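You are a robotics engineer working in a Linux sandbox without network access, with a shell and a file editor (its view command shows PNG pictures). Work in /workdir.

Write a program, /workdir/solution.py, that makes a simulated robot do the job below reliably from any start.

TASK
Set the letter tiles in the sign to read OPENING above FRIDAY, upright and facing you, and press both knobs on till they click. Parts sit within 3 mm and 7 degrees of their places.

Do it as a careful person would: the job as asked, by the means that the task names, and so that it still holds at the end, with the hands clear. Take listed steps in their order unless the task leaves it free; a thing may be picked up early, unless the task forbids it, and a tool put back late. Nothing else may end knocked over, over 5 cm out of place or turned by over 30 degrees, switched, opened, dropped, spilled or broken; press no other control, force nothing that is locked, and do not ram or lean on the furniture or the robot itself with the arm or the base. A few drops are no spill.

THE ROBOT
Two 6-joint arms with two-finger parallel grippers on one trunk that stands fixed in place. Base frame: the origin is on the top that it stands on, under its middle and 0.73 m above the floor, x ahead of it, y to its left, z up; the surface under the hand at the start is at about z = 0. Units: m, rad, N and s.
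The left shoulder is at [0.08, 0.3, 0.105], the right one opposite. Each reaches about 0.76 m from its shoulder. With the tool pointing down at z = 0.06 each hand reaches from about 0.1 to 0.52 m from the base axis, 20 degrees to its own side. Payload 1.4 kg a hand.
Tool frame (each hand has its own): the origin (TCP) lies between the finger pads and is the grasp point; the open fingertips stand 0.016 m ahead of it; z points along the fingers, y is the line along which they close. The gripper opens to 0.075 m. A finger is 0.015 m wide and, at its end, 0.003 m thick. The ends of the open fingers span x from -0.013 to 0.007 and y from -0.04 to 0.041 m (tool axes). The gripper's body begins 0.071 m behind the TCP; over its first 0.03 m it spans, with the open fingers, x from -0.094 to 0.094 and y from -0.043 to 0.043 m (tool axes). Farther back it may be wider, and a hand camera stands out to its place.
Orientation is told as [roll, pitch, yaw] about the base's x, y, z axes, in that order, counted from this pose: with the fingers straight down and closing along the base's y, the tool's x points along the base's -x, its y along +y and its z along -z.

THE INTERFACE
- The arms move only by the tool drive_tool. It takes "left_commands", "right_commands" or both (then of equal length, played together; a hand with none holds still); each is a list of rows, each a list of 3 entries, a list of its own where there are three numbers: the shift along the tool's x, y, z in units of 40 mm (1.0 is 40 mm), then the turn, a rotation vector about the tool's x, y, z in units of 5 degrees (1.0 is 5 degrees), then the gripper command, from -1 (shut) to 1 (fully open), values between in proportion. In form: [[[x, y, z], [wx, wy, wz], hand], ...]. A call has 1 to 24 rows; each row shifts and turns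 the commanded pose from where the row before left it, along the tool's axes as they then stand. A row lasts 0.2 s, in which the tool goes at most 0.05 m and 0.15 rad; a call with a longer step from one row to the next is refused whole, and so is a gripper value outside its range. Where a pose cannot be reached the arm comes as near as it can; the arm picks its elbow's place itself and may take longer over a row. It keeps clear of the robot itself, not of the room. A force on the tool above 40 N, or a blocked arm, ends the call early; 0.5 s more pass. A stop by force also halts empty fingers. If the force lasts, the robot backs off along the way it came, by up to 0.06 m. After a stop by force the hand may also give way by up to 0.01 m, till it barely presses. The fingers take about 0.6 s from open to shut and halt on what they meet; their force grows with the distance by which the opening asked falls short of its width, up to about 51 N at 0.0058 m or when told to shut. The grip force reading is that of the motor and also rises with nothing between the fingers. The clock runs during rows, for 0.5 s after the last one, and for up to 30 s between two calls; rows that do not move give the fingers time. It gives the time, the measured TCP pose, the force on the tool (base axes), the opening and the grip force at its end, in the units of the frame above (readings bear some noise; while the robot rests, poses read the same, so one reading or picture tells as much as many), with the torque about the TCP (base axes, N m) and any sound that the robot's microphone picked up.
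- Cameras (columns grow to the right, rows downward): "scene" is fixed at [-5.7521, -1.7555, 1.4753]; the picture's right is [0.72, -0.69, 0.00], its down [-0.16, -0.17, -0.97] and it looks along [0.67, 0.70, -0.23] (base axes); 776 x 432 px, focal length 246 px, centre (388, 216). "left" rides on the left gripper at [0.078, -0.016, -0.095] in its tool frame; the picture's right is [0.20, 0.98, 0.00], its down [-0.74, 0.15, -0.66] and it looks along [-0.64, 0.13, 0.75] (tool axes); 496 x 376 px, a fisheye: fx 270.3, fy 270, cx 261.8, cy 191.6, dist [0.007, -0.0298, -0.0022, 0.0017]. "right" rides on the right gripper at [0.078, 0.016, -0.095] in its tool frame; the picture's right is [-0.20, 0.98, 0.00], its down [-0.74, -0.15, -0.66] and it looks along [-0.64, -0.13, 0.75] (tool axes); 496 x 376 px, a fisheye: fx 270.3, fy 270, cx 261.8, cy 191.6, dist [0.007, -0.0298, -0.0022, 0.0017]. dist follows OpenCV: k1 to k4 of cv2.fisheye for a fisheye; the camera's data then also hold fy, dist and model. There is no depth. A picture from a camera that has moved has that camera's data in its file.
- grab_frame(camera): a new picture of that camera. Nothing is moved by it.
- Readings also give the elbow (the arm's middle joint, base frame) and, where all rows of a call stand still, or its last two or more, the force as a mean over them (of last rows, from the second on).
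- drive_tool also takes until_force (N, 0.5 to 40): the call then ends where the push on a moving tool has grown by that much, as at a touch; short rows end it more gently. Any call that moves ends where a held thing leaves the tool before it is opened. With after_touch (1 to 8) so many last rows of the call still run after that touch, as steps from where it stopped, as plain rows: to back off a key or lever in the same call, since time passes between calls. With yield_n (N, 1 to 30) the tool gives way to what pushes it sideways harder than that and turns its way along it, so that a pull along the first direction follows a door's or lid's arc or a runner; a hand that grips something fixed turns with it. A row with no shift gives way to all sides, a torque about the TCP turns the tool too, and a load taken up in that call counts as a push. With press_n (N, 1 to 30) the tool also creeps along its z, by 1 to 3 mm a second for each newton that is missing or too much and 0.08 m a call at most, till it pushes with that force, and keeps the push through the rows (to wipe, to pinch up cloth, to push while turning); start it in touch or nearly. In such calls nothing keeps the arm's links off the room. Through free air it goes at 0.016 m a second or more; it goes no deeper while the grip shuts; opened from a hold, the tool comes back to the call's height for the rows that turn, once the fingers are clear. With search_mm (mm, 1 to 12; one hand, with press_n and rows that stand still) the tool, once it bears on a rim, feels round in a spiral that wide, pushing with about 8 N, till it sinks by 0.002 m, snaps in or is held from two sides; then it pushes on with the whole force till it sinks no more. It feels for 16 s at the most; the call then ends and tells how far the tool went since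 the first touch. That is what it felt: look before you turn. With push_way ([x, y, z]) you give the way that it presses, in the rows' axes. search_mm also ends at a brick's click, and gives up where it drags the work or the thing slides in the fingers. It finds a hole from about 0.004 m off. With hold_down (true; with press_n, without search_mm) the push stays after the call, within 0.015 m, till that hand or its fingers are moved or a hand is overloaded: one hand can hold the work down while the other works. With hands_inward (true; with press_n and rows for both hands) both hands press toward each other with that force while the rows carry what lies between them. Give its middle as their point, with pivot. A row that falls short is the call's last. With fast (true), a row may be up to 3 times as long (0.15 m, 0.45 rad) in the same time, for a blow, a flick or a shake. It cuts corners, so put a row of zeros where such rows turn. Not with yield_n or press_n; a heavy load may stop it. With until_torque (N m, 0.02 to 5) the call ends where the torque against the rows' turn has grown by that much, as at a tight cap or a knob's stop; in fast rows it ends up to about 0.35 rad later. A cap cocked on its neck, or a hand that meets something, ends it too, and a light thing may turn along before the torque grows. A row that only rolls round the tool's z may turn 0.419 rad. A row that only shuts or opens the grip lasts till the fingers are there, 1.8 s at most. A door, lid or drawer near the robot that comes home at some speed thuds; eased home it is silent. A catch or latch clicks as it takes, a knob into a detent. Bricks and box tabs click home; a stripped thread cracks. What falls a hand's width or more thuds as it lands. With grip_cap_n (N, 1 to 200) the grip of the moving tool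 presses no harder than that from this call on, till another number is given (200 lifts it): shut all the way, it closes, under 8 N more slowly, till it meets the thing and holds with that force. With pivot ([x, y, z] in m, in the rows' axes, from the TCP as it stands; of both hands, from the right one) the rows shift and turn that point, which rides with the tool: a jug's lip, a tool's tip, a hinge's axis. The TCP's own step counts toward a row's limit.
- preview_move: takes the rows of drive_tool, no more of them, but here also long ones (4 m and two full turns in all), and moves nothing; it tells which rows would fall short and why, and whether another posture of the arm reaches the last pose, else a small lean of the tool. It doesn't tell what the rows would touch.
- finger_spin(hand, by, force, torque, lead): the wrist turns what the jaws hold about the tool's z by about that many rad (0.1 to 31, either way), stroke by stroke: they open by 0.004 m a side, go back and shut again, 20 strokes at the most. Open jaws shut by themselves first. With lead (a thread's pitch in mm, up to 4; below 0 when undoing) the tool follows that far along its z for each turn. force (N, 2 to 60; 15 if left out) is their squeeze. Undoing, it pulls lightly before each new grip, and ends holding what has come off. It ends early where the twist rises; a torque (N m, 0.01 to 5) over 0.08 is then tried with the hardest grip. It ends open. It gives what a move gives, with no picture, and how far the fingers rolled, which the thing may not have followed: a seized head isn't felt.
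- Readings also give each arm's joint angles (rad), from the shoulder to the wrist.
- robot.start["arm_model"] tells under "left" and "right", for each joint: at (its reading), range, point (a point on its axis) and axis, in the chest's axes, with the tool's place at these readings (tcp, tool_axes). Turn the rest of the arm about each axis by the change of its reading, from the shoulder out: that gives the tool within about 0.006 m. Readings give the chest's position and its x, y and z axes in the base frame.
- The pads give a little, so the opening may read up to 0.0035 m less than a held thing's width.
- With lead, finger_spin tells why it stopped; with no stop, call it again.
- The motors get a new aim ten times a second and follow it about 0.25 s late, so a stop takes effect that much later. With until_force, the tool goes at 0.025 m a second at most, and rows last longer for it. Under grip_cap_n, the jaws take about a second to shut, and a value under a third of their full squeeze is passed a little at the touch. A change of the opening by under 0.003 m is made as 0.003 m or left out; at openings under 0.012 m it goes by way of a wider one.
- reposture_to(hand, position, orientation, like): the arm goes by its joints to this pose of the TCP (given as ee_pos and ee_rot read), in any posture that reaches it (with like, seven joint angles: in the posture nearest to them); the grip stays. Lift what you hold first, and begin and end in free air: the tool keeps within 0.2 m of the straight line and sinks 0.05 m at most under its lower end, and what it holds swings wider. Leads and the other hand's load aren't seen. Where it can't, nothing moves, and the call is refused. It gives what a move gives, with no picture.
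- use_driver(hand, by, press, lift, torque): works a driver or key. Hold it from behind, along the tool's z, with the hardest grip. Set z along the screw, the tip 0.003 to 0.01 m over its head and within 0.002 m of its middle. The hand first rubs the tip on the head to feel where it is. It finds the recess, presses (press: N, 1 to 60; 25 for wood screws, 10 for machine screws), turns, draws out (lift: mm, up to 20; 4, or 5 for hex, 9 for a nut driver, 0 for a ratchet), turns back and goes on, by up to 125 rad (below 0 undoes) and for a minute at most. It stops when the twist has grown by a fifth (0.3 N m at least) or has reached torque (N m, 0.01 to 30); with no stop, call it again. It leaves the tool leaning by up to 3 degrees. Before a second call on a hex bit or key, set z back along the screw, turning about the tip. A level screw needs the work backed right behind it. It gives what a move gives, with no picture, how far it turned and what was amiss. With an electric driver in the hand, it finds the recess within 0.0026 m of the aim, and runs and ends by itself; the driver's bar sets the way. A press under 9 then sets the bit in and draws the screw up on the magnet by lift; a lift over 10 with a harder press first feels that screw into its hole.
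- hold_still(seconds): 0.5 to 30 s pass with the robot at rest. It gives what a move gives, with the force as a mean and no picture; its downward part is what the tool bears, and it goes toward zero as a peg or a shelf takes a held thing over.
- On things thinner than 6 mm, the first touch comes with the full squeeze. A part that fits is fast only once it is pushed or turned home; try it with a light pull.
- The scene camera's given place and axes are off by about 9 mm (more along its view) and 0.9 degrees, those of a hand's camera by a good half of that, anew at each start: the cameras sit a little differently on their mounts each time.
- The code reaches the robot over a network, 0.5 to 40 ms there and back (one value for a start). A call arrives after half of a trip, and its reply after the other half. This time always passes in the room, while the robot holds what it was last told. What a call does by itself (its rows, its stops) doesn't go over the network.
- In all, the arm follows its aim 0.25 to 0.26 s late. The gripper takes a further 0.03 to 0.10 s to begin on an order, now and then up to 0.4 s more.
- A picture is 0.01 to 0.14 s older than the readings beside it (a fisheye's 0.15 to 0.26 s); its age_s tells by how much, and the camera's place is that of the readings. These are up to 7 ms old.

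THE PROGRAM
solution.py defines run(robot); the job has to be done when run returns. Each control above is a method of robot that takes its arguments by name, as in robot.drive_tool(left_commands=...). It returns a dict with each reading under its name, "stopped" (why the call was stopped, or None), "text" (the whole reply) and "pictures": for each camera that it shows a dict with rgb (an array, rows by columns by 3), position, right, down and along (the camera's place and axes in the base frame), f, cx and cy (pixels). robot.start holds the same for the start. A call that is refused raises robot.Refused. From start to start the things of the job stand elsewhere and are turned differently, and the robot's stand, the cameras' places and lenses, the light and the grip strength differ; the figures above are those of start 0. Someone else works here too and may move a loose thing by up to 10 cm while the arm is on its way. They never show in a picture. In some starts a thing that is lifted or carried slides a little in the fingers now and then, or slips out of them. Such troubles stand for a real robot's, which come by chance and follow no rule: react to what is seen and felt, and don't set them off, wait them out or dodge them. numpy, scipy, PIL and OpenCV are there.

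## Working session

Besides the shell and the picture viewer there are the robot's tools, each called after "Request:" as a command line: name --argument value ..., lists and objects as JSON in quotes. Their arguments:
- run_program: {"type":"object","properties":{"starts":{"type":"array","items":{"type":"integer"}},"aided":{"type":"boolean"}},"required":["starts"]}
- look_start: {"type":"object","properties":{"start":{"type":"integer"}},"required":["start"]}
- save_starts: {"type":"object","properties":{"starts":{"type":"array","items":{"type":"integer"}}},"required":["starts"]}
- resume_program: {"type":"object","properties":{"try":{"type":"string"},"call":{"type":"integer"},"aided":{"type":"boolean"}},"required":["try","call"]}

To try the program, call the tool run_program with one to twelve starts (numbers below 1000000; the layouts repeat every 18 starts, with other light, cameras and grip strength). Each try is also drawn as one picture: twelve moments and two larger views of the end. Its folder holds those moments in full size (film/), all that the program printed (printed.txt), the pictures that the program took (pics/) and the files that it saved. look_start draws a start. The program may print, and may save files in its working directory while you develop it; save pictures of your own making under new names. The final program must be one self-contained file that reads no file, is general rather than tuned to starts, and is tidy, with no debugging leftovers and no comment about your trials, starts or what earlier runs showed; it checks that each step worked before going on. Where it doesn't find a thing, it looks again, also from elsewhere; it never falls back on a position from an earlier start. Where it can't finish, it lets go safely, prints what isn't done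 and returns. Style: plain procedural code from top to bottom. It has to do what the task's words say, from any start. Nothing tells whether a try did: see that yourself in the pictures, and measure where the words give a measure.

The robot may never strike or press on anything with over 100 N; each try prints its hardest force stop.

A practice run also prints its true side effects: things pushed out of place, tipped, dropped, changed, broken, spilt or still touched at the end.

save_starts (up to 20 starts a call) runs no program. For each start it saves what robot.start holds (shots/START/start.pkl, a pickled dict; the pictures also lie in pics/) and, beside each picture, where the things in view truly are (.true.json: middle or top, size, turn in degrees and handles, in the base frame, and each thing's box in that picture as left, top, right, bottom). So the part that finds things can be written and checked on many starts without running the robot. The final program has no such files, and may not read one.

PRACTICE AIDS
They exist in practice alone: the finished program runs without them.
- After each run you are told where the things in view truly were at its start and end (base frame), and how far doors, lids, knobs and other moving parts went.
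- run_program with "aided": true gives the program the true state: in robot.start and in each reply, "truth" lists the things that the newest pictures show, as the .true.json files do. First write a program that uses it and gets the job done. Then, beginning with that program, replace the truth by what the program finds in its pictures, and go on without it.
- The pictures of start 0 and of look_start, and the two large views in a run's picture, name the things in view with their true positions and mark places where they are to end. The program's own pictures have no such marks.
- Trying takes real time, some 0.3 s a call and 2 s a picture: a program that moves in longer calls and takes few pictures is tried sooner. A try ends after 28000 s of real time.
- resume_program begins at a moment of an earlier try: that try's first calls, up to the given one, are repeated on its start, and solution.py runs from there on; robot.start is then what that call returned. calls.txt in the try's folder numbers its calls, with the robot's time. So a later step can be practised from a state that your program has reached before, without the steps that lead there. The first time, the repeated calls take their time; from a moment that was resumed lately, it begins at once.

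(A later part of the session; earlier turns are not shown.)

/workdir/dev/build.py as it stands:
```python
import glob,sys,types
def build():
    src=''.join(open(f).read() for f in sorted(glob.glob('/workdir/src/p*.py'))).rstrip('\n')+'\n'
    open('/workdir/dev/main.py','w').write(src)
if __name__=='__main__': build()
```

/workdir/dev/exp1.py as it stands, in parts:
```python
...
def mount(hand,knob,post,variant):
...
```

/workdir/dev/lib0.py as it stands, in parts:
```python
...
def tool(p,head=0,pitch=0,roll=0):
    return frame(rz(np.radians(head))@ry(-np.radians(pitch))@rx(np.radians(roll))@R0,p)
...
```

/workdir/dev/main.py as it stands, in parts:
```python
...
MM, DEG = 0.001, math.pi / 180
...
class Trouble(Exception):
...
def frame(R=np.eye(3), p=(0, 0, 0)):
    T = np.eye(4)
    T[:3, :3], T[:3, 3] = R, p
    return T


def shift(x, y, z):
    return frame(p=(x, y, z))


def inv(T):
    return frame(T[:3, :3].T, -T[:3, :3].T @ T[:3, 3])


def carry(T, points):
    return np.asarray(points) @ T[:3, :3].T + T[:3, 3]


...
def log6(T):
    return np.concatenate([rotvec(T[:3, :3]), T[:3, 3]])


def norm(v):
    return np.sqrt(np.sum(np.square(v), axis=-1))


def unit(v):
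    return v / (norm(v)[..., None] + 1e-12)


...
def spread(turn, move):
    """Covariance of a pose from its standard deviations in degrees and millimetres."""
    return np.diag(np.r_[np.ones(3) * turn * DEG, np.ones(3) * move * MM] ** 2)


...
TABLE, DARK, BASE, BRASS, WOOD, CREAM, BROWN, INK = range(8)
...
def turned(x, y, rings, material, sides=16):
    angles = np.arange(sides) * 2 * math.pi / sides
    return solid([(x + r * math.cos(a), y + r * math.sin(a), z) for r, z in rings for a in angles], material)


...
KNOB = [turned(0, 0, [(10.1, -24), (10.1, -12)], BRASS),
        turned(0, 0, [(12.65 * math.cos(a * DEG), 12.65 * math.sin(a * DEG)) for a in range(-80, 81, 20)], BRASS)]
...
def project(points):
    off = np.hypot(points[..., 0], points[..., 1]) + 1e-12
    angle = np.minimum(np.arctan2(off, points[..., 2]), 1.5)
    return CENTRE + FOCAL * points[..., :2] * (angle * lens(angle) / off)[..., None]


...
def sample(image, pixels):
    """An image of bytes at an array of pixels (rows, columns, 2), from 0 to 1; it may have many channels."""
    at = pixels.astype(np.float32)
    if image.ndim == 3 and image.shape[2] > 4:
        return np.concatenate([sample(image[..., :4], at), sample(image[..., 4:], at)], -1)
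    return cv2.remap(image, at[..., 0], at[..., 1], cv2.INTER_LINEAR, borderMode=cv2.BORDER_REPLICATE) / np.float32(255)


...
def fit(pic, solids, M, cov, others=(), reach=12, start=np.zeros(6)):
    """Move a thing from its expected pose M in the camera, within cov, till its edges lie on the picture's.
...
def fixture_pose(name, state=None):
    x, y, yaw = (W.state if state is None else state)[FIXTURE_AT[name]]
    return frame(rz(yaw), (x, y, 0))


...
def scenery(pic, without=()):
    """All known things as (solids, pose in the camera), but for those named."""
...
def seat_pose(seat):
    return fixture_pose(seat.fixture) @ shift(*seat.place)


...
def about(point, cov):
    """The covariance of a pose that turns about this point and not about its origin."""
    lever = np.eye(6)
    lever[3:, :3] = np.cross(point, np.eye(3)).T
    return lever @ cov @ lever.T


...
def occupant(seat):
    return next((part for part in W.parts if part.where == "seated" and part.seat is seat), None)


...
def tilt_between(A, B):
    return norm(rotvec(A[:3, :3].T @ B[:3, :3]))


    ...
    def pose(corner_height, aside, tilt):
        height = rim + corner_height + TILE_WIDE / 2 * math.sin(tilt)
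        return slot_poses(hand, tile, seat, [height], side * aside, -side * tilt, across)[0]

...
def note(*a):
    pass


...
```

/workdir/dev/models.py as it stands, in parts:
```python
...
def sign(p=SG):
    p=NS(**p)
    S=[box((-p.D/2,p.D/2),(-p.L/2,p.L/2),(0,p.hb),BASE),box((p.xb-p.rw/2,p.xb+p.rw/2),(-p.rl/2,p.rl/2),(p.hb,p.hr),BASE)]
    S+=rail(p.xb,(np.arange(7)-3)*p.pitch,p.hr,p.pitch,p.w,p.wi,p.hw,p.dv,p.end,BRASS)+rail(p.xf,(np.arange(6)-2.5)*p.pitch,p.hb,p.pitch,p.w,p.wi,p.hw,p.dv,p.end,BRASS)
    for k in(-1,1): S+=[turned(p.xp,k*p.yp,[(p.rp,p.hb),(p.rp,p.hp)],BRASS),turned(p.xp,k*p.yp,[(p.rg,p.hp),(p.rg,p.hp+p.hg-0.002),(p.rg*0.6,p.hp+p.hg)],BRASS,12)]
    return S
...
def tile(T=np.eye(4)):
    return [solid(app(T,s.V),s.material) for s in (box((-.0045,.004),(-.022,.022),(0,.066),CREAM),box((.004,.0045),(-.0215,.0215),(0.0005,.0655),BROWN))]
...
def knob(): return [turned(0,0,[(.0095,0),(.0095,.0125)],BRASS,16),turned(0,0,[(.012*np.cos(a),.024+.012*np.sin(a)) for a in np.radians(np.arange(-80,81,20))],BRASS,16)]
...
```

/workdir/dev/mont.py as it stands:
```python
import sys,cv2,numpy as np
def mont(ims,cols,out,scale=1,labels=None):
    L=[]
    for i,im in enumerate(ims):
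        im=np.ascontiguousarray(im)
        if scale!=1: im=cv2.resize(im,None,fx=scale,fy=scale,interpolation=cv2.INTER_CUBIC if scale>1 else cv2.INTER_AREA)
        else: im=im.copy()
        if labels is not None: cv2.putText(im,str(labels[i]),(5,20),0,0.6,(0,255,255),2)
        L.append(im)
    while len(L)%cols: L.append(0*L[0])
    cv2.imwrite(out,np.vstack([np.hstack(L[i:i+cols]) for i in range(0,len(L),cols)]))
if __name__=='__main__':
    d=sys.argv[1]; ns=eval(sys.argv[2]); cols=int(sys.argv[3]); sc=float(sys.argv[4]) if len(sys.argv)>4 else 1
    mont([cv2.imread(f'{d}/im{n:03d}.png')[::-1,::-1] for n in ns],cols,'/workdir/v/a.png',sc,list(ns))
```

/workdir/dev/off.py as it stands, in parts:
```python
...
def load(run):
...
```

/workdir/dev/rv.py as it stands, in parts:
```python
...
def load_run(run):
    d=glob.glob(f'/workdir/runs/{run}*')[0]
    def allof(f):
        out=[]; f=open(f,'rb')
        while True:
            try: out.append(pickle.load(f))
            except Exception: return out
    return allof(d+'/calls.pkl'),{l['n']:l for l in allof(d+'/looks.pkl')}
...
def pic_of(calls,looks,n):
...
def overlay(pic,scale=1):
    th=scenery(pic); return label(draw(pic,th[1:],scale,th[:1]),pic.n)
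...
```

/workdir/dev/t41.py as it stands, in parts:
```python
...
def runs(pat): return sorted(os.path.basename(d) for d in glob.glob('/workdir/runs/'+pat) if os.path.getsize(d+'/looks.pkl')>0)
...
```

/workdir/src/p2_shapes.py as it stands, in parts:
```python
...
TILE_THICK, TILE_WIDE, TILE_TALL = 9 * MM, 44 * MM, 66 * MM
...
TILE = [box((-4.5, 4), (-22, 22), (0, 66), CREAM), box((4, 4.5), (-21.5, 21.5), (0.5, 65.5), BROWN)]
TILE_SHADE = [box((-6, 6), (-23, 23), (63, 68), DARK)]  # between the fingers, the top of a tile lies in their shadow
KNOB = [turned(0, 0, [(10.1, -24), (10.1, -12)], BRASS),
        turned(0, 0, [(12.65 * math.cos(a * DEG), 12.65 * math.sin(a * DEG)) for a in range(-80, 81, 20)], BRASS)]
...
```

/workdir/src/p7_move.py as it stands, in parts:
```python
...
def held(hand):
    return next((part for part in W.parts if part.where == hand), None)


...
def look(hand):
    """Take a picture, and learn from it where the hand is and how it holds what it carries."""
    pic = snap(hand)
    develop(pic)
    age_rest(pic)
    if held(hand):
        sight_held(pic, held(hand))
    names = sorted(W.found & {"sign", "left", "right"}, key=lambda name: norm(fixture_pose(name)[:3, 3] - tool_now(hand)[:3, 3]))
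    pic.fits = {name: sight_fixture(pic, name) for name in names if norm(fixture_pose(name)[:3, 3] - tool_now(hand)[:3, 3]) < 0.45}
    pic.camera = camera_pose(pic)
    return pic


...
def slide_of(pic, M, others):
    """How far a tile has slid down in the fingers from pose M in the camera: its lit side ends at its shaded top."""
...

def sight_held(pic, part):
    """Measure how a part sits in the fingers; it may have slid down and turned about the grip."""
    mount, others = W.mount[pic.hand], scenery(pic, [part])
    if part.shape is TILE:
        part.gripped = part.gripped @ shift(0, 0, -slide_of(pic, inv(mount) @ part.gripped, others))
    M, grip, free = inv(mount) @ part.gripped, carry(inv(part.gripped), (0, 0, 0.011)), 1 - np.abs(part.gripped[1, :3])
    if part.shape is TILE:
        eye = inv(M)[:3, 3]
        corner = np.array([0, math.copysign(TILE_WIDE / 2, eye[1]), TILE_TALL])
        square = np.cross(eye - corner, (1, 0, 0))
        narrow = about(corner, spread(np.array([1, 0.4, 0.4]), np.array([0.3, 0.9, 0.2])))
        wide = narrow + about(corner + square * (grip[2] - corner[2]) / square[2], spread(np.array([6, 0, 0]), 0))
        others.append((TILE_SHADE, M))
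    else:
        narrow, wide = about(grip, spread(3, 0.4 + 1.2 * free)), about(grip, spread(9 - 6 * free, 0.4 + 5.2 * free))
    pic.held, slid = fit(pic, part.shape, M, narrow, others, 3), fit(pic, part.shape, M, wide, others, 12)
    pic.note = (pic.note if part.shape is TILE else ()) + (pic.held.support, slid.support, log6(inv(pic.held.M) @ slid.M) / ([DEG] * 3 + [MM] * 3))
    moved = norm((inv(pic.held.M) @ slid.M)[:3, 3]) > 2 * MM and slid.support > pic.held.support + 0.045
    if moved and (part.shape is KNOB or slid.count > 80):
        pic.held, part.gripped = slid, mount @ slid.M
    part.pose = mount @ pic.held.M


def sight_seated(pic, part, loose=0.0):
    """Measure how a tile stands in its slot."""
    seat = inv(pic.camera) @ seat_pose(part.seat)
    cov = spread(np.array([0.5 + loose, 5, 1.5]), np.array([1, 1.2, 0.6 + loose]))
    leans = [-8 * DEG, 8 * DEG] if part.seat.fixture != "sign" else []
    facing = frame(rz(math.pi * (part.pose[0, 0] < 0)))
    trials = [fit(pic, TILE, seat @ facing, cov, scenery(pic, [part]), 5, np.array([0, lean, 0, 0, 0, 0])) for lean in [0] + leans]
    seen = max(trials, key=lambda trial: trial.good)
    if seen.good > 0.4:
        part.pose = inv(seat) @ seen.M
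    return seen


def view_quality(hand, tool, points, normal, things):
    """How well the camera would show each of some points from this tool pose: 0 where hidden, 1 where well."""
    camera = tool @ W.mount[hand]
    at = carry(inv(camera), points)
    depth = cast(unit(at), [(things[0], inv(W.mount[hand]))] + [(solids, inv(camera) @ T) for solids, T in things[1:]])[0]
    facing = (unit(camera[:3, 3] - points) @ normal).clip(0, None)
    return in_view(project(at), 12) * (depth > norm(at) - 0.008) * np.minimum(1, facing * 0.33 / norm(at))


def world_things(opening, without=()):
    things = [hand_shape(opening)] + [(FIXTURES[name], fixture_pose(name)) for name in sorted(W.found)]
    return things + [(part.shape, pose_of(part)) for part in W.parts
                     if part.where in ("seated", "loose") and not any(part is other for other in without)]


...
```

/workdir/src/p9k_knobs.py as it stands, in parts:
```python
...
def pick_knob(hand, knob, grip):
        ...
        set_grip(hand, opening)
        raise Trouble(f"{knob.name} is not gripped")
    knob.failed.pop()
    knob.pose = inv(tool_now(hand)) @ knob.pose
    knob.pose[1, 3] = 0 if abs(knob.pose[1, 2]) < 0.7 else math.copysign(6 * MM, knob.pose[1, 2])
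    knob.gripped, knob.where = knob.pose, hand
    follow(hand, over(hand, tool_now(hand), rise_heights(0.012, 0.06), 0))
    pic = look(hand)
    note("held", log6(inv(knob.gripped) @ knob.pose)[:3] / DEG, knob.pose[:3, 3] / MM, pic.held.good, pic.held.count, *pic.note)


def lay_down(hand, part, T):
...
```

```bash
cd /workdir/dev; cat > t49.py <<'E'
"""Collect held-knob looks with the true pose in the tool frame."""
from t41 import *
out=[]
for run in runs('017*')+runs('018*'):
    calls,looks=load_run(run); ns=sorted(looks); seq=[]
    posts=[]
    for n in ns[::-1]:
        for t in looks[n]['truth'] or []:
            if 'knob' in t['name'] and 0.12<t['centre'][2]<0.126 and t['tilt']<3 and all(norm(np.array(t['centre'])-p)>0.1 for p in posts): posts.append(np.array(t['centre']))
    for i,n in enumerate(ns):
        l=looks[n]; h=[k for k,p in enumerate(l['parts']) if p[2]==l['hand'] and not p[1]]
        if not h:
            if seq: out.append(seq)
            seq=[]; continue
        pic=pic_of(calls,looks,n); part=W.parts[h[0]]; tool=pic.camera@inv(W.mount[pic.hand]); T=tool@part.pose
        true=None
        for post in W.posts:
            P=seat_pose(post)[:3,3]
            near=[p for p in posts if norm(p-P)<0.04]
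            if norm(T[:3,3]-P)<0.07 and near and l['truth']:
                off=(near[0]-P)*(1,1,0)
                t=min([t for t in l['truth'] if 'knob' in t['name']] or [None],key=lambda t:t and norm(np.array(t['centre'])-T[:3,3]))
                if t: true=(carry(inv(tool),np.array(t['centre'])-off),t['tilt'],t['yaw'])
        seq.append(dict(run=run,n=n,pic=pic,pose=part.pose,others=scenery(pic,[part]),mount=W.mount[pic.hand],true=true,tool=tool))
pickle.dump(out,open('/tmp/knobs.pkl','wb'))
for seq in out:
    if any(d['true'] for d in seq):
        print(seq[0]['run'],seq[0]['n'],(carry(seq[0]['pose'],(0,0,-0.00575))/MM).round(1),'|',' '.join(f"{(d['true'][0]/MM).round(1)}".replace('  ',' ') for d in seq[:7] if d['true']))
E
time python3 t49.py | cut -c1-200
```

```text
017_start108 116 [ 0.3 -0.2 11.1] | [0.8 0.8 7.9] [0.6 0.5 8.6] [1.7 0. 8. ] [ 1.5 -0.1 8.6] [1.5 0.7 7.4]
017_start108 177 [ 0.6 -0.2 11.4] | [0.2 0.1 9.5] [ 0.7 -0.2 10. ] [ 1.1 -0.4 9. ]
017_start109 136 [-0.7 -0.3 12.6] | [ 0.1 -0.5 12.2] [-0.1 -0.9 11.7] [-0.2 -0.4 12.6]
017_start109 186 [ 0.   0.  12.9] | [ 0.6 -0.2 11.1] [ 0.3 0.6 10.5] [ 1.8 0.8 10.3] [ 2.1 -0.5 9.8] [1.3 0.5 8.8]
017_start110 404 [ 1.2  0.  13. ] | [-0. -0.1 13.6] [ 0. -0.1 13.8] [ 1.4 0.4 13.3]
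017_start110 457 [-4.  -0.3 11. ] | [-3.7 0.  8.3] [-2.4 0.5 8.1] [-2.3 0.5 7.6]
017_start112 55 [-4.6  0.4  9.1] | [-5.4 2.5 7.6]
017_start112 120 [-1.1  0.5 14.2] | [-0.5 -0.3 14.2] [-0.8 0.1 14.1] [-0.6 0.1 13.7] [-0.5 -0.2 14.2] [-0.6 0.9 14.1]
017_start112 176 [ 1.5 -0.2 11.1] | [0.8 0.3 8.4] [1.5 0. 9.1] [ 2. -0.2 9.8]
017_start114 110 [ 0.7  0.2 11.9] | [ 0.9 0.3 10. ] [ 1.3 -0. 10.4] [0.9 0.3 9.7]
017_start114 158 [-0.2  0.3 11.7] | [ 0. -0.1 7.9] [ 1.9 -0.  8. ] [ 1.2 -0.9 8.7]
017_start117 155 [ 0.9  0.2 10.9] | [ 0.5 -0.6 7.2] [ 1.6 -0.7 8.1] [ 1.4 -0.7 7.3]
017_start117 208 [ 0.4  0.  11.4] | [0.6 0.2 8.2] [ 1.5 -0.1 8.8] [ 0.4 -0.1 8.6]
017_start120 92 [ 1.3  0.  15.5] | [ 1.4 0.5 14.3] [ 1.3 -0.4 14.1] [ 1.1 0.4 13.7]
017_start121 144 [-0.2 -0.2 10.8] | [-0.2 -0.5 7.7] [ 0.7 -0.3 8. ] [ 0.2 -0.7 8. ]
017_start121 194 [-0.9  0.1 11. ] | [-0. -0.8 9. ] [-0.5 -0.3 9. ] [-0.3 -0.6 8.8]
017_start124 120 [ 0.3  0.3 10.6] | [-0.1 -0.5 9. ] [-0. -0.2 9.1] [0.6 0.2 8.3]
017_start124 171 [ 1.1  0.  11.2] | [ 0.4 0.2 10.4] [0.8 0.8 9.3] [1.2 0.8 8.5] [0.2 0.5 9. ] [1.1 0.3 8.6] [1.6 0.2 8.5]
018_start126 501 [ 1.7 -0.1 11.3] | [2.1 0.6 6.5] [2.5 0.7 6.5] [2.6 0.8 6.2]
018_start126 584 [ 1.8 -0.3 11. ] | [ 2.4 -0.8 8.6] [ 2.5 -0.5 8.4] [2.3 0. 8.4]
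018_start127 456 [ 0.7 -0.3 10.3] | [1.1 0.1 9.3] [0.2 0.1 9.3] [ 1.5 -0.  8.3] [ 1.2 -0.5 8.2] [0.7 0.2 8.4]
018_start127 518 [ 0.1  0.1 10. ] | [-1.7 -1.4 8.6] [0.2 0.1 8.5] [0.8 0. 8.2] [ 0.5 -0.1 6.6] [ 1. -0.3 7.2]
018_start128 419 [ 1.4  0.1 11.3] | [ 1.2 -0.9 12. ] [ 1.4 -0.4 12.5] [ 0.5 -0.8 12. ]
018_start128 478 [-1.9  0.1 10.8] | [-2.3 0.7 8.3] [-1.4 0.5 8.9] [-1.1 1.1 8.3] [-1.1 0.5 8.8] [-1.6 0.9 8.7]
018_start129 415 [ 0.5  0.3 12. ] | [-0.  0.6 9.9] [ 1.1 -0.3 10.2] [ 1.5 -0.1 10.1]
018_start129 524 [ 1.  -0.3 11.2] | [ 0.  0.2 11.2] [ 0.3 -1. 11.4] [ 0.7 -0.5 10.3] [ 1. -0.  9.6] [ 1.2 -0.4 10.4] [ 0.6 -0.3 9.3]
018_start131 523 [ 0.5 -0.1 10.5] | [ 0.4 -0.8 9.3] [ 0.3 -0.4 9.4] [ 0.6 -0.4 10. ]
018_start131 652 [ 0.5 -0.2 11.4] | [0.3 1.3 9.1] [ 1.6 0.6 10.1] [-0.9 2.9 11.6]
018_start133 554 [ 1.4  0.1 11.6] | [ 1.5 0.3 10.3] [ 2.1 0.2 10. ] [ 2.1 1.2 10.4] [ 2.3 0.8 10. ] [1.8 0.6 9.5] [ 3.1 1. 10. ]
018_start133 629 [ 1.1  0.2 10.8] | [-0.1 0.  9.9] [ 0.6 0.2 10.6] [ 1.4 0.2 10.9] [2.2 0.6 9.9] [ 0.9 1. 10.6] [ 1.5 0.8 10.2]
018_start133 764 [-0.2 -0.2 12.1] | [0.6 0.5 9.7] [-0.  0.4 9.8] [0.8 0. 9.4]
018_start133 823 [-0.4 -0.3 11.3] | [-0.4 0.7 9.7] [-0.4 0.3 9.4] [-1.  0.3 10.2]
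018_start134 477 [-0.3 -0.3 11.3] | [ 0.3 -0.8 10.7] [-0.6 -0.1 8.9] [ 0.1 -0.4 8.3]
018_start134 536 [ 0.8 -0.2 13. ] | [ 2.5 -0.1 9.9] [1.9 0.4 9.9] [ 1.8 -0.3 9.6]
018_start135 507 [-2.2  0.6 13.1] | [-2.6 0.5 13.3] [-3.2 0.5 13.1] [-2.5 0.6 13. ] [-2.7 0. 13.1] [-2.6 0.9 13.2]
018_start135 548 [ 1.8 -0.  10.8] | [2.7 0.2 8.5] [2.6 0.2 8.7] [2.1 0.5 7.3]
018_start136 1008 [ 2.3 -0.  12.3] | [2.8 0.5 9.1] [2.5 0.9 9.7] [ 1.9 -0.3 10.1]
018_start136 1049 [ 1.3  0.  12.4] | [ 2.1 -0.4 9.1] [2.6 0.2 8.7] [ 2.7 -0.1 8.5]
018_start138 438 [ 0.4  0.1 15. ] | [ 0.3 1.2 11.2] [ 0.6 0.7 11.5] [ 0.8 0.9 11.4]
018_start138 499 [-2.9 -0.1  8.7] | [-2.5 -0.2 5.8] [-2.8 0.5 6.9] [-2.6 0.2 6.2]
real	0m20.508s
user	0m17.777s
sys	0m2.486s
```

```bash
cd /workdir/dev; cat > t50.py <<'E'
from off import *
D=[s for s in pickle.load(open('/tmp/knobs.pkl','rb')) if any(d['true'] for d in s)]
def shape(rb,rc,end=24,top=12):
    return [turned(0,0,[(rc,-end),(rc,-top)],BRASS),turned(0,0,[(rb*math.cos(a*DEG),rb*math.sin(a*DEG)) for a in range(-80,81,20)],BRASS)]
def v0(d,G,K):
    M,grip,free=inv(d['mount'])@G,carry(inv(G),(0,0,0.011)),1-np.abs(G[1,:3])
    return fit(d['pic'],K,M,about(grip,spread(3,0.4+1.2*free)),d['others'],3)
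def v1(d,G,K):
    M,free=inv(d['mount'])@G,1-np.abs(G[1,:3])
    ray=unit(inv(M)[:3,3]); axis=unit(ray*(1,1,0))
    cov=spread(3+2*free,0.4+1.0*free)
    return max((fit(d['pic'],K,M,cov,d['others'],2,np.r_[axis*a*DEG,0,0,0]) for a in (0,-5,5,-10,10)),key=lambda s:s.support-0.002*s.strain)
def ev(name,v,K,show=False):
    E=[];S=[]
    for seq in D:
        G=seq[0]['pose']
        for d in seq[:4]:
            s=v(d,G,K); P=d['mount']@s.M; S.append(s.support)
            if d is seq[0]: G=P
            if d['true']:
                e=(d['true'][0]-carry(P,(0,0,-0.0055)))/MM; T=d['tool']@P
                E.append([e@(-0.64,0,0.75),e@(0.75,0,0.64),e[1],d['true'][1]-np.degrees(np.arccos(T[2,2]))])
                if show and seq[0]['run'][-3:] in ('133','124','129'): print(d['run'],d['n'],np.round(E[-1],1),round(s.support,2),round(s.good,2),(s.change/([DEG]*3+[MM]*3)).round(1))
    E=np.array(E); print(name,'mean',E.mean(0).round(2),'sd',E.std(0).round(2),'max',abs(E).max(0).round(1),'support',np.mean(S).round(3))
if __name__=='__main__':
    ev('v0',v0,KNOB); ev('v1',v1,KNOB,True)
    for a in ((12.4,10.1),(12.65,9.8),(12.65,10.4),(12.9,10.1),(12.65,10.1,23.5),(12.65,10.1,24.5),(12.65,10.1,24,11.5),(12.65,10.1,24,12.5)): ev(a,v0,shape(*a))
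E
time python3 t50.py
```

```text
v0 mean [-1.67 -0.93  0.11  0.46] sd [1.46 0.74 0.69 1.59] max [4.7 2.7 3.3 5.5] support 0.265
017_start124 123 [-0.9 -1.1 -0.9  0.8] 0.2 0.62 [-0.4 -0.4  0.3 -0.2  0.   0. ]
017_start124 125 [-0.8 -1.  -0.5  2.5] 0.23 0.8 [-0.8  0.  -0.2 -0.2  0.  -0. ]
017_start124 132 [-1.8 -1.  -0.1  0.4] 0.21 0.78 [-0.3  0.5 -0.3 -0.1  0.   0. ]
017_start124 173 [-0.1 -1.   0.3  0.1] 0.22 0.69 [-0.6 -0.2 -0.9 -0.3 -0.  -0.2]
017_start124 175 [-0.7 -1.4  1.1 -1.9] 0.21 0.74 [-3.2  0.7  0.3 -0.7 -0.  -0.2]
017_start124 179 [-2.6 -1.4  1.   0.6] 0.2 0.59 [-2.7  0.1 -0.7  0.3  0.   0. ]
018_start129 418 [-1.5 -1.7  0.3  0.3] 0.23 0.71 [-1.4  1.5  0.   0.6 -0.1 -0.2]
018_start129 420 [-2.2 -0.6 -0.5  1.6] 0.23 0.67 [-1.1  1.3 -0.1  0.8 -0.1 -0.3]
018_start129 424 [-1.7 -0.6 -0.2  0.6] 0.2 0.72 [-1.1  0.8  0.1 -0.1 -0.2 -0.4]
018_start129 527 [ 1.6 -0.7  0.6  1.1] 0.25 0.75 [ 1.4  0.6  0.4 -0.9 -0.  -0.2]
018_start129 529 [ 2.1 -0.7 -0.4 -1. ] 0.26 0.81 [ 0.  -0.5  0.5 -1.7 -0.  -0.5]
018_start129 533 [-0.7 -0.6  0.   5.2] 0.23 0.79 [ 2.   0.2  0.4  0.1 -0.2  0. ]
018_start133 557 [-1.5 -0.2 -0.4  0.7] 0.26 0.66 [ 0.5  0.2  1.2  0.6 -0.   0.2]
018_start133 559 [-2.   0.1 -0.5  0.5] 0.25 0.66 [ 0.5  0.1  1.   0.6 -0.   0.2]
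018_start133 564 [-1.6 -0.1  0.7  1.8] 0.21 0.74 [-0.6 -0.9  0.   0.3 -0.1 -0.2]
018_start133 631 [-0.8 -0.8 -0.8  0. ] 0.24 0.58 [ 1.8  0.6 -0.3  0.7 -0.1  0.3]
018_start133 633 [-0.5  0.3 -0.6  0.6] 0.22 0.56 [ 1.6 -0.  -0.3  0.5 -0.1  0.4]
018_start133 637 [-0.5  0.7 -0.6  2.7] 0.19 0.71 [ 0.2 -0.   0.   0.2 -0.  -0. ]
018_start133 767 [-3.2 -0.7  1.  -0.1] 0.22 0.62 [-1.2 -0.2  0.3  0.6 -0.1  0. ]
018_start133 769 [-2.3 -1.2  1.1 -1.8] 0.22 0.72 [-3.   0.8 -0.3  0.3 -0.1 -0.1]
018_start133 774 [-2.8 -1.   0.2  1.1] 0.19 0.74 [ 0.7  0.5 -0.4 -0.1  0.  -0.2]
018_start133 826 [-0.5 -1.3  1.  -0.4] 0.24 0.69 [ 1.  -0.5 -0.5 -0.8 -0.  -0.4]
018_start133 828 [-1.9 -1.3  1.  -1.1] 0.27 0.9 [-1.6 -0.5 -0.1  0.4 -0.1 -0.3]
018_start133 833 [-0.5 -1.3  1.   0.9] 0.22 0.75 [-0.8  0.2 -0.4 -0.1 -0.1 -0.4]
v1 mean [-1.69 -0.94  0.1   0.18] sd [1.43 0.71 0.7  1.31] max [4.6 2.7 3.3 6.5] support 0.27
(12.4, 10.1) mean [-1.05 -0.74  0.06  0.35] sd [1.37 0.72 0.65 1.34] max [3.9 2.4 3.2 6.7] support 0.261
(12.65, 9.8) mean [-1.54 -1.02  0.1   0.28] sd [1.42 0.71 0.71 1.84] max [4.3 2.7 3.3 6.5] support 0.255
(12.65, 10.4) mean [-2.18 -0.91  0.09  0.15] sd [1.47 0.73 0.72 1.48] max [5.5 2.6 3.3 6.5] support 0.275
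(12.9, 10.1) mean [-2.3  -1.13  0.12  0.49] sd [1.53 0.76 0.74 1.67] max [5.5 2.9 3.4 5.6] support 0.269
(12.65, 10.1, 23.5) mean [-0.67 -1.1   0.06  0.33] sd [1.32 0.71 0.64 1.54] max [3.6 2.8 3.1 6.9] support 0.271
(12.65, 10.1, 24.5) mean [-2.56 -0.8   0.14  0.48] sd [1.65 0.77 0.76 1.68] max [5.8 2.5 3.5 7.3] support 0.26
(12.65, 10.1, 24, 11.5) mean [-1.74 -0.97  0.07  0.34] sd [1.39 0.71 0.71 1.23] max [4.7 2.6 3.3 6. ] support 0.287
(12.65, 10.1, 24, 12.5) mean [-1.66 -0.95  0.11  0.48] sd [1.5  0.76 0.69 1.58] max [4.7 2.7 3.3 7.2] support 0.246
real	1m5.592s
user	1m4.915s
sys	0m0.528s
```

```bash
cd /workdir/dev; cat > t51.py <<'E'
from t50 import *
for a in eval(sys.argv[1]): ev(a,v1,shape(*a))
E
python3 t51.py "((12.65,10.3,23.4,11.3),(12.65,10.1,23.4,11.0),(12.65,10.3,23.0,11.0))" & python3 t51.py "((12.65,10.5,23.3,11.3),(12.5,10.3,23.3,11.0),(12.65,10.3,23.3,10.6))"; wait
```

```text
(12.65, 10.3, 23.4, 11.3) mean [-0.87 -1.09  0.02  0.03] sd [1.3  0.71 0.64 1.29] max [3.9 2.8 2.9 8.7] support 0.306
(12.65, 10.1, 23.4, 11.0) mean [-0.47 -1.13  0.03  0.19] sd [1.22 0.71 0.63 1.13] max [3.4 2.8 3.  7.2] support 0.314
(12.65, 10.3, 23.0, 11.0) mean [-0.13 -1.19 -0.   -0.  ] sd [1.26 0.72 0.59 1.3 ] max [3.6 2.9 2.8 8. ] support 0.315
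(12.65, 10.5, 23.3, 11.3) mean [-1.17 -1.1   0.03 -0.36] sd [1.31 0.72 0.64 1.51] max [4.2 2.9 3.  8.7] support 0.3
(12.5, 10.3, 23.3, 11.0) mean [-0.36 -1.03  0.01  0.07] sd [1.26 0.72 0.6  1.21] max [3.3 2.8 2.9 7.8] support 0.305
(12.65, 10.3, 23.3, 10.6) mean [-0.67 -1.17  0.01 -0.01] sd [1.3  0.71 0.61 1.31] max [3.7 3.1 2.9 7.8] support 0.316
```

```bash
cd /workdir; python3 - <<'E'
def sub(f,*pairs):
    p='/workdir/src/'+f; s=open(p).read()
    for a,b in pairs:
        assert s.count(a)==1,(f,a,s.count(a)); s=s.replace(a,b)
    open(p,'w').write(s)
sub('p2_shapes.py',('[(10.1, -24), (10.1, -12)]','[(10.15, -23.2), (10.15, -10.9)]'))
p='/workdir/src/p7_move.py'; s=open(p).read()
a=s.index('def sight_held('); b=s.index('def sight_seated(')
s=s[:a]+'''def sight_held_tile(pic, tile):
    """Measure how a tile sits in the fingers; it may have slid down and turned about the grip."""
    mount, others = W.mount[pic.hand], scenery(pic, [tile])
    tile.gripped = tile.gripped @ shift(0, 0, -slide_of(pic, inv(mount) @ tile.gripped, others))
    M, grip = inv(mount) @ tile.gripped, carry(inv(tile.gripped), (0, 0, 0.011))
    corner = np.array([0, math.copysign(TILE_WIDE / 2, inv(M)[1, 3]), TILE_TALL])
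    square = np.cross(inv(M)[:3, 3] - corner, (1, 0, 0))
    firm = about(corner, spread(np.array([1, 0.4, 0.4]), np.array([0.3, 0.9, 0.2])))
    turning = about(corner + square * (grip[2] - corner[2]) / square[2], spread(np.array([6, 0, 0]), 0))
    seen, slid = (fit(pic, TILE, M, cov, others + [(TILE_SHADE, M)], reach) for cov, reach in ((firm, 3), (firm + turning, 12)))
    pic.note += (seen.support, slid.support, log6(inv(seen.M) @ slid.M)[0] / DEG)
    if slid.count > 80 and slid.support > seen.support + 0.045 and tilt_between(seen.M, slid.M) > 2 * DEG:
        seen, tile.gripped = slid, mount @ slid.M
    tile.pose, pic.held = mount @ seen.M, seen


def sight_held_knob(pic, knob):
    """Measure how a knob sits in the fingers; its ball may have rolled or slid between them."""
    mount, others = W.mount[pic.hand], scenery(pic, [knob])
    M, free = inv(mount) @ knob.gripped, 1 - np.abs(knob.gripped[1, :3])
    turns = [np.r_[unit(inv(M)[:3, 3] * (1, 1, 0)) * turn * DEG, 0, 0, 0] for turn in (0, -5, 5, -10, 10)]
    seen = max((fit(pic, KNOB, M, spread(3 + 2 * free, 0.4 + free), others, 2, turn) for turn in turns),
               key=lambda trial: trial.support - 0.002 * trial.strain)
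    slid = fit(pic, KNOB, M, spread(9 - 4 * free, 0.4 + 4 * free), others, 12)
    moved = project(carry(slid.M, KNOB_BALLS[:, :3])) - project(carry(seen.M, KNOB_BALLS[:, :3]))
    pic.note = (seen.support, slid.support, norm(moved))
    if slid.support > seen.support + 0.045 and norm(moved).max() > 3:
        seen, knob.gripped = slid, mount @ slid.M
    knob.pose, pic.held = mount @ seen.M, seen


'''+s[b:]
s=s.replace('''        sight_held(pic, held(hand))
''','''        (sight_held_tile if held(hand).shape is TILE else sight_held_knob)(pic, held(hand))
''')
open(p,'w').write(s)
sub('p9k_knobs.py',('''    note("held", log6(inv(knob.gripped) @ knob.pose)[:3] / DEG, knob.pose[:3, 3] / MM, pic.held.good, pic.held.count, *pic.note)
''','''    note("held", log6(inv(knob.gripped) @ knob.pose)[:3] / DEG, knob.pose[:3, 3] / MM, pic.held.good, pic.held.count, *pic.note)
    knob.gripped = knob.pose
'''))
E
cd dev; python3 - <<'E'
from rv import *
calls,looks=load_run('018_start126')
pic=pic_of(calls,looks,605)
for t in sorted(looks[605]['truth'],key=lambda t:(t['centre'][2]>0.07,-t['centre'][1])): print(t['name'],t['centre'],t['tilt'],t['yaw'],end=' | ')
print()
for p in W.parts:
    if p.shape is TILE and p.seat.fixture=='sign':
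        s=sight_seated(pic,p,1); print(p.seat.name,p.name,(log6(p.pose)/([DEG]*3+[MM]*3)).round(1),round(s.good,2),round(s.support,2))
cv2.imwrite('/tmp/v.png',np.hstack([cv2.resize(pic.image[...,::-1],None,fx=2,fy=2,interpolation=cv2.INTER_CUBIC)[200:,100:900],overlay(pic,2)[200:,100:900]]))
E
```

```text
tile holder [0.222, 0.089, 0.026] 0 -115.0 | letter f tile [0.28, -0.075, 0.045] 0 -90.0 | letter r tile [0.28, -0.124, 0.045] 0 -90.0 | letter i tile [0.28, -0.174, 0.045] 1 -90.0 | letter d tile [0.28, -0.222, 0.048] 8 -90.0 | letter a tile [0.28, -0.274, 0.045] 0 -91.0 | letter y tile [0.28, -0.327, 0.046] 4 -90.0 | sign knob [0.34, -0.008, 0.123] 0 140.0 | letter o tile [0.34, -0.051, 0.089] 0 -90.0 | letter p tile [0.34, -0.1, 0.089] 0 -90.0 | letter e tile [0.34, -0.151, 0.089] 0 -90.0 | letter n tile [0.34, -0.2, 0.089] 0 -90.0 | letter i tile [0.34, -0.251, 0.089] 0 -90.0 | letter n tile [0.34, -0.299, 0.089] 0 -90.0 | letter g tile [0.34, -0.35, 0.089] 0 -90.0 | sign knob [0.34, -0.392, 0.123] 0 58.0 | 
sign 2.4 tile D [-3.4  2.8  0.7  0.1  1.  -0. ] 0.78 0.25
sign 1.4 tile N [-0.3  1.8 -0.1  0.   0.1  1. ] 1.0 0.5
sign 2.5 tile A [ 0.3  0.1  0.5 -0.5 -2.1  0. ] 0.92 0.25
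sign 1.5 tile I [ 0.   1.9  0.1 -0.  -1.   1. ] 0.97 0.36
sign 2.2 tile R [-0.5  0.1 -0.4  0.   0.3 -0.6] 0.76 0.31
sign 1.7 tile G [ 0.2  0.7  0.   0.2 -0.1  1.7] 0.7 0.37
sign 1.1 tile O [-0.1  1.8 -0.1  0.2 -0.1  0.7] 0.81 0.35
sign 2.6 tile Y [ 3.   0.5 -0.6  0.2 -0.5  1.2] 0.98 0.45
sign 1.2 tile P [-0.2  1.4 -0.3  0.1  0.4  0.8] 0.92 0.34
sign 2.3 tile I [-0.8 -0.4  0.3  0.2  0.5  0.2] 0.82 0.5
sign 1.3 tile E [-0.5  3.8 -0.3  0.4  0.4  0.1] 0.96 0.35
sign 2.1 tile F [-0.1  0.3  0.  -0.1  0.1 -0.2] 1.0 0.45
sign 1.6 tile N [ 0.   1.9  0.2  0.2 -0.2  1.4] 0.56 0.28
```

View /tmp/v.png

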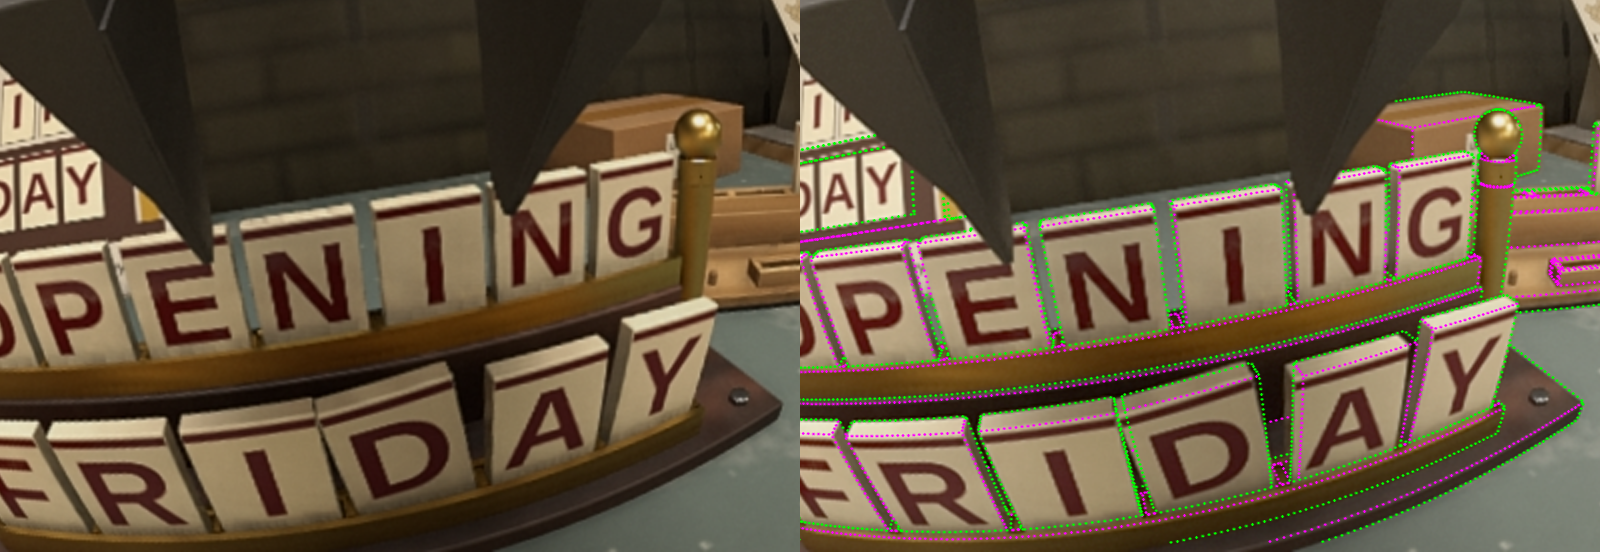

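```bash
cd /workdir; cat > dev/sub.py <<'E'
def sub(f,*pairs):
    p='/workdir/src/'+f; s=open(p).read()
    for a,b in pairs:
        assert s.count(a)==1,(f,a,s.count(a)); s=s.replace(a,b)
    open(p,'w').write(s)
def cut(f,first,last,new):
    p='/workdir/src/'+f; s=open(p).read()
    a=s.index(first); b=s.index(last,a+1) if last else len(s)
    open(p,'w').write(s[:a]+new+s[b:])
E
cd dev; python3 - <<'E'
from sub import *
cut('p7_move.py','def sight_seated(','def view_quality(','''def aslant(angle):
    """The pose in its slot of a tile that stands on one corner."""
    return frame(rx(angle), (0, 0, TILE_WIDE / 2 * abs(math.sin(angle))))


def sight_seated(pic, tile, loose=0.0):
    """Measure how a tile stands in its slot: it may lean in a holder, and be wedged aslant in the sign."""
    seat = inv(pic.camera) @ seat_pose(tile.seat)
    cov = spread(np.array([0.5 + loose, 5, 1.5]), np.array([1, 1.2, 0.6 + loose]))
    starts = [(tile.slant, 0)]
    if tile.seat.fixture != "sign":
        starts += [(0, -8 * DEG), (0, 8 * DEG)]
    elif loose:
        starts = [(0, 0), (-6 * DEG, 0), (6 * DEG, 0)]
    trials = [fit(pic, TILE, seat @ aslant(slant), cov, scenery(pic, [tile]), 5, np.array([0, lean, 0, 0, 0, 0])) for slant, lean in starts]
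    seen = max(trials, key=lambda trial: trial.good + trial.support)
    if seen.good > 0.4:
        tile.pose = inv(seat) @ seen.M
    return seen


''')
E
cat > t52.py <<'E'
from t41 import *
E=[]
for run in runs('018*'):
    calls,looks=load_run(run); n=max(looks)
    if run.endswith('136'): continue
    for n in sorted(looks)[-2:]:
        pic=pic_of(calls,looks,n); line=''
        seats=[s for s in W.seats if s.fixture=='sign']
        q=view_quality(pic.hand,pic.camera@inv(W.mount[pic.hand]),np.concatenate([carry(seat_pose(s),FACE_POINTS) for s in seats]),-fixture_pose('sign')[:3,0],world_things(0.075)).reshape(-1,4).min(1)
        if q.max()<0.8 or pic.opening<0.06: continue
        for k,s in enumerate(seats):
            p=occupant(s); p.slant=0
            if q[k]<0.15: line+='   --   '; continue
            seen=sight_seated(pic,p,1.5); v=log6(p.pose)/([DEG]*3+[MM]*3)
            t=min(looks[n]['truth'],key=lambda t:norm(np.array(t['centre'])-carry(seat_pose(s),(0,0,0.033))))
            line+=f" {v[0]:.0f},{v[5]:.0f}"+(f"[{t['tilt']}]" if t['tilt'] else '')+(f"(g{seen.good:.1f})" if seen.good<0.6 else '')+(f"(q{q[k]:.1f})" if q[k]<0.6 else '')
            if t['tilt']==0 and q[k]>0.6: E.append(v)
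        print(run,n,line)
E=np.array(E); print(E.mean(0),E.std(0),abs(E).max(0))
E
python3 t52.py
```

```text
018_start126 605  -3,1 -0,1 -1,0 -0,1 0,1 5,2 0,2 -0,-0 -1,-1 -2,-0[1] -8,2[8] 0,0 3,1[4]
018_start127 546  1,2   --    0,1 -0,1   --    1,1 0,1 -0,-1 -0,-1 0,-0 1,-1 -2,1 0,-1
018_start127 548  5,2 -1,0 -1,1 0,0 0,-0 -3,2 0,-0   --      --      --      --      --      --   
018_start128 507  -0,-1 0,-1(g0.5) -1,2 -0,2 0,2 0,1 -5,4 0,0 2,2 -0,2 -0,0 -0,0 0,0(q0.6)
018_start128 510    --      --    -6,3 -0,2   --    -0,2 -2,3   --      --    5,2 -0,-0 0,1 -1,1
018_start129 561  -0,2 -1,1 0,1 -0,1 -2,3 -0,2 -4,4 -0,-0 1,2 -1,1 -0,-0 -0,-0 1,-0(q0.6)
018_start129 564    --      --      --      --      --    -3,2 3,1   --      --    -0,-2 -0,-1   --    0,-1
018_start131 675  5,2 0,-0 -1,2 -1,2 0,2 0,2 -4,4 -0,-0 1,1 -0,1 -0,0 0,1 3,-0(q0.6)
018_start131 678    --      --      --    0,1 -1,1   --    3,2   --      --      --    0,0 -1,-0 1,-1
018_start133 847  -0,2 1,2 0,2 -0,1 2,1 0,1 -4,4 2,2 0,-1 -0,0 0,-1 0,-1 1,-2(q0.6)
018_start133 850    --      --      --    1,2 -0,2 3,2 3,2   --      --    -3,1 1,2 -1,1 -0,-1
018_start134 573  5,2 -6,2 1,2 0,0 0,1 1,2 0,2 1,-0 3,2 0,-0 -0,-1 4,2 -0,0
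018_start135 570  -5,2 5,3(g0.4) -0,1 -0,0 0,1 -1,1 0,1 -2,-1(q0.5) 0,-1 2,1 1,0 0,1 -1,1
018_start135 573  0,1 -1,-0 1,-1 3,0 -0,1 -0,1 -5,2(q0.5) -1,-0 -1,-0 -0,-1 -0,-0 -0,-0(q0.5) 0,-0(q0.4)
018_start138 524    --    -0,1 -0,1 0,1 0,1 -0,1 -4,3   --      --    -0,-0 0,-2 -0,-1 0,-1
018_start138 528  -2,3 0,3   --    4,3 5,2(q0.6) 6,3(g0.5)(q0.4) 1,3(q0.4) -0,1 -0,1 0,1(q0.6) 0,1(q0.5) 4,0(q0.4) 5,0(q0.3)
[ 0.019  0.116  0.077  0.015 -0.068  0.959] [1.862 1.969 0.493 0.203 0.584 1.211] [6.11  5.898 1.907 0.536 2.089 4.427]
```

```bash
cd /workdir/dev; cat > t53.py <<'E'
from t41 import *
def stripe(pic,M):
    y,z=np.meshgrid(np.arange(17,-17.5,-1),np.arange(74,48,-0.5))
    face=np.log(sample(pic.image,project(carry(M,np.stack([np.full(y.shape,-4.5),y,z],-1)*MM)))+np.float32(0.025))
    red=cv2.morphologyEx(face[...,0]*0.6-face[...,1],cv2.MORPH_TOPHAT,np.ones((13,1)))
    slants=np.arange(-12,12.1,0.5)*DEG
    score=np.array([cv2.warpAffine(np.minimum(red,0.4),np.array([[1,0,0],[2*math.tan(a),1,-34*math.tan(a)]]),red.shape[::-1],flags=cv2.INTER_LINEAR|cv2.WARP_INVERSE_MAP).mean(1) for a in slants])
    score=gaussian_filter(score,(1,1.5))[:,8:38]
    i,j=np.unravel_index(score.argmax(),score.shape)
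    return slants[i],z[j+8,0],score.max(),np.exp(face)
E=[];rows=[]
for run in runs('018*'):
    calls,looks=load_run(run); n=max(looks)
    if run.endswith('136'): continue
    for n in sorted(looks)[-2:]:
        pic=pic_of(calls,looks,n); line=''; ims=[]
        seats=[s for s in W.seats if s.fixture=='sign']
        q=view_quality(pic.hand,pic.camera@inv(W.mount[pic.hand]),np.concatenate([carry(seat_pose(s),FACE_POINTS) for s in seats]),-fixture_pose('sign')[:3,0],world_things(0.075)).reshape(-1,4).min(1)
        if q.max()<0.8 or pic.opening<0.06: continue
        for k,s in enumerate(seats):
            a,z,sc,face=stripe(pic,inv(pic.camera)@seat_pose(s)); ims.append(np.pad(cv2.resize(np.uint8(np.clip(face[...,::-1]*255,0,255)),(105,78)),((0,3),(0,3),(0,0))))
            if q[k]<0.15: line+='   --   '; ims[-1]//=4; continue
            t=min(looks[n]['truth'],key=lambda t:norm(np.array(t['centre'])-carry(seat_pose(s),(0,0,0.033))))
            line+=f" {a/DEG:.1f},{z:.0f}"+(f"[{t['tilt']}]" if t['tilt'] else '')+(f"(s{sc:.2f})" if sc<0.12 else '')+(f"(q{q[k]:.1f})" if q[k]<0.6 else '')
            if t['tilt']==0 and q[k]>0.6: E.append((a/DEG,z,sc))
        print(run,n,line); rows.append(np.hstack(ims))
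E=np.array(E); print(E.mean(0),E.std(0),E.min(0),E.max(0)); cv2.imwrite('/tmp/v.png',np.vstack(rows[:9]))
E
python3 t53.py
```

```text
018_start126 605  0.0,63 0.0,63 0.0,63 0.0,64 0.0,64 0.5,64 0.0,64 0.0,62 0.0,62 -1.0,62[1] -8.0,66[8] 0.5,62 4.0,64[4]
018_start127 546  0.0,64   --    0.0,64 0.0,64   --    0.0,64 0.0,64 0.0,62 0.0,62 0.0,62 0.0,62 0.0,62 0.0,61
018_start127 548  0.0,64 0.0,64 0.0,64 0.5,64 0.0,63 0.0,63 0.5,63   --      --      --      --      --      --   
018_start128 507  0.0,63 0.0,64 0.0,64 0.0,64 0.0,64 0.0,64 0.0,64 -0.5,62 0.0,62 0.0,62 0.0,62 0.0,62 0.0,62(q0.6)
018_start128 510    --      --    0.0,64 0.0,64   --    0.0,64 0.0,64   --      --    -0.5,62 0.0,62 0.0,62 0.0,62
018_start129 561  0.0,64 0.0,64 0.0,64 0.0,64 -0.5,64 0.0,64 0.0,64 0.0,62 0.0,62 0.0,62 -0.5,62 0.0,62 0.0,62(q0.6)
018_start129 564    --      --      --      --      --    0.0,63 0.0,63   --      --    0.0,61 -0.5,61   --    0.0,61
018_start131 675  0.0,64 0.0,64 0.0,64 0.0,64 0.0,64 0.0,64 0.0,64 0.0,62 0.0,62 -0.5,62 0.0,62 0.0,62 0.5,62(q0.6)
018_start131 678    --      --      --    0.0,63 0.0,63   --    0.0,64   --      --      --    -0.5,61 0.0,62 0.0,62
018_start133 847  0.0,64 0.0,64 0.0,64 0.0,64 0.5,64 0.0,63 0.0,63 -0.5,62 0.0,62 0.0,62 -0.5,61 0.0,61 0.0,61(q0.6)
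018_start133 850    --      --      --    0.0,64 0.0,64 0.0,64 0.0,64   --      --    0.0,62 -0.5,62 0.0,62 0.0,61
018_start134 573  0.0,64 0.0,64 0.0,64 0.0,64 0.0,64 0.0,64 0.0,64 0.0,62 0.0,62 0.0,62 0.0,62 0.0,62 0.5,62
018_start135 570  0.0,63 0.0,63 0.0,64 0.0,64 0.0,64 -0.5,64 0.0,64 -0.5,62(q0.5) -0.5,62 0.0,62 0.0,62 0.0,62 0.0,62
018_start135 573  0.0,62 0.0,63 0.0,64 0.0,64 0.0,64 -0.5,64 0.0,64(q0.5) -0.5,62 -1.0,62 0.0,62 0.0,62 0.0,62(q0.5) 0.0,63(q0.4)
018_start138 524    --    0.0,64 0.0,64 0.0,64 0.0,64 0.0,64 0.0,64   --      --    0.0,62 0.0,62 0.0,61 0.0,61
018_start138 528  0.0,64 0.0,64   --    0.0,64 0.0,64(q0.6) 0.0,64(q0.4) 0.0,64(q0.4) 0.0,62 0.0,62 0.0,62(q0.6) 0.0,62(q0.5) 0.5,62(q0.4) 0.5,61(q0.3)
[-0.033 62.778  0.381] [0.195 1.022 0.037] [-1.    61.     0.163] [ 0.5   64.5    0.396]
```

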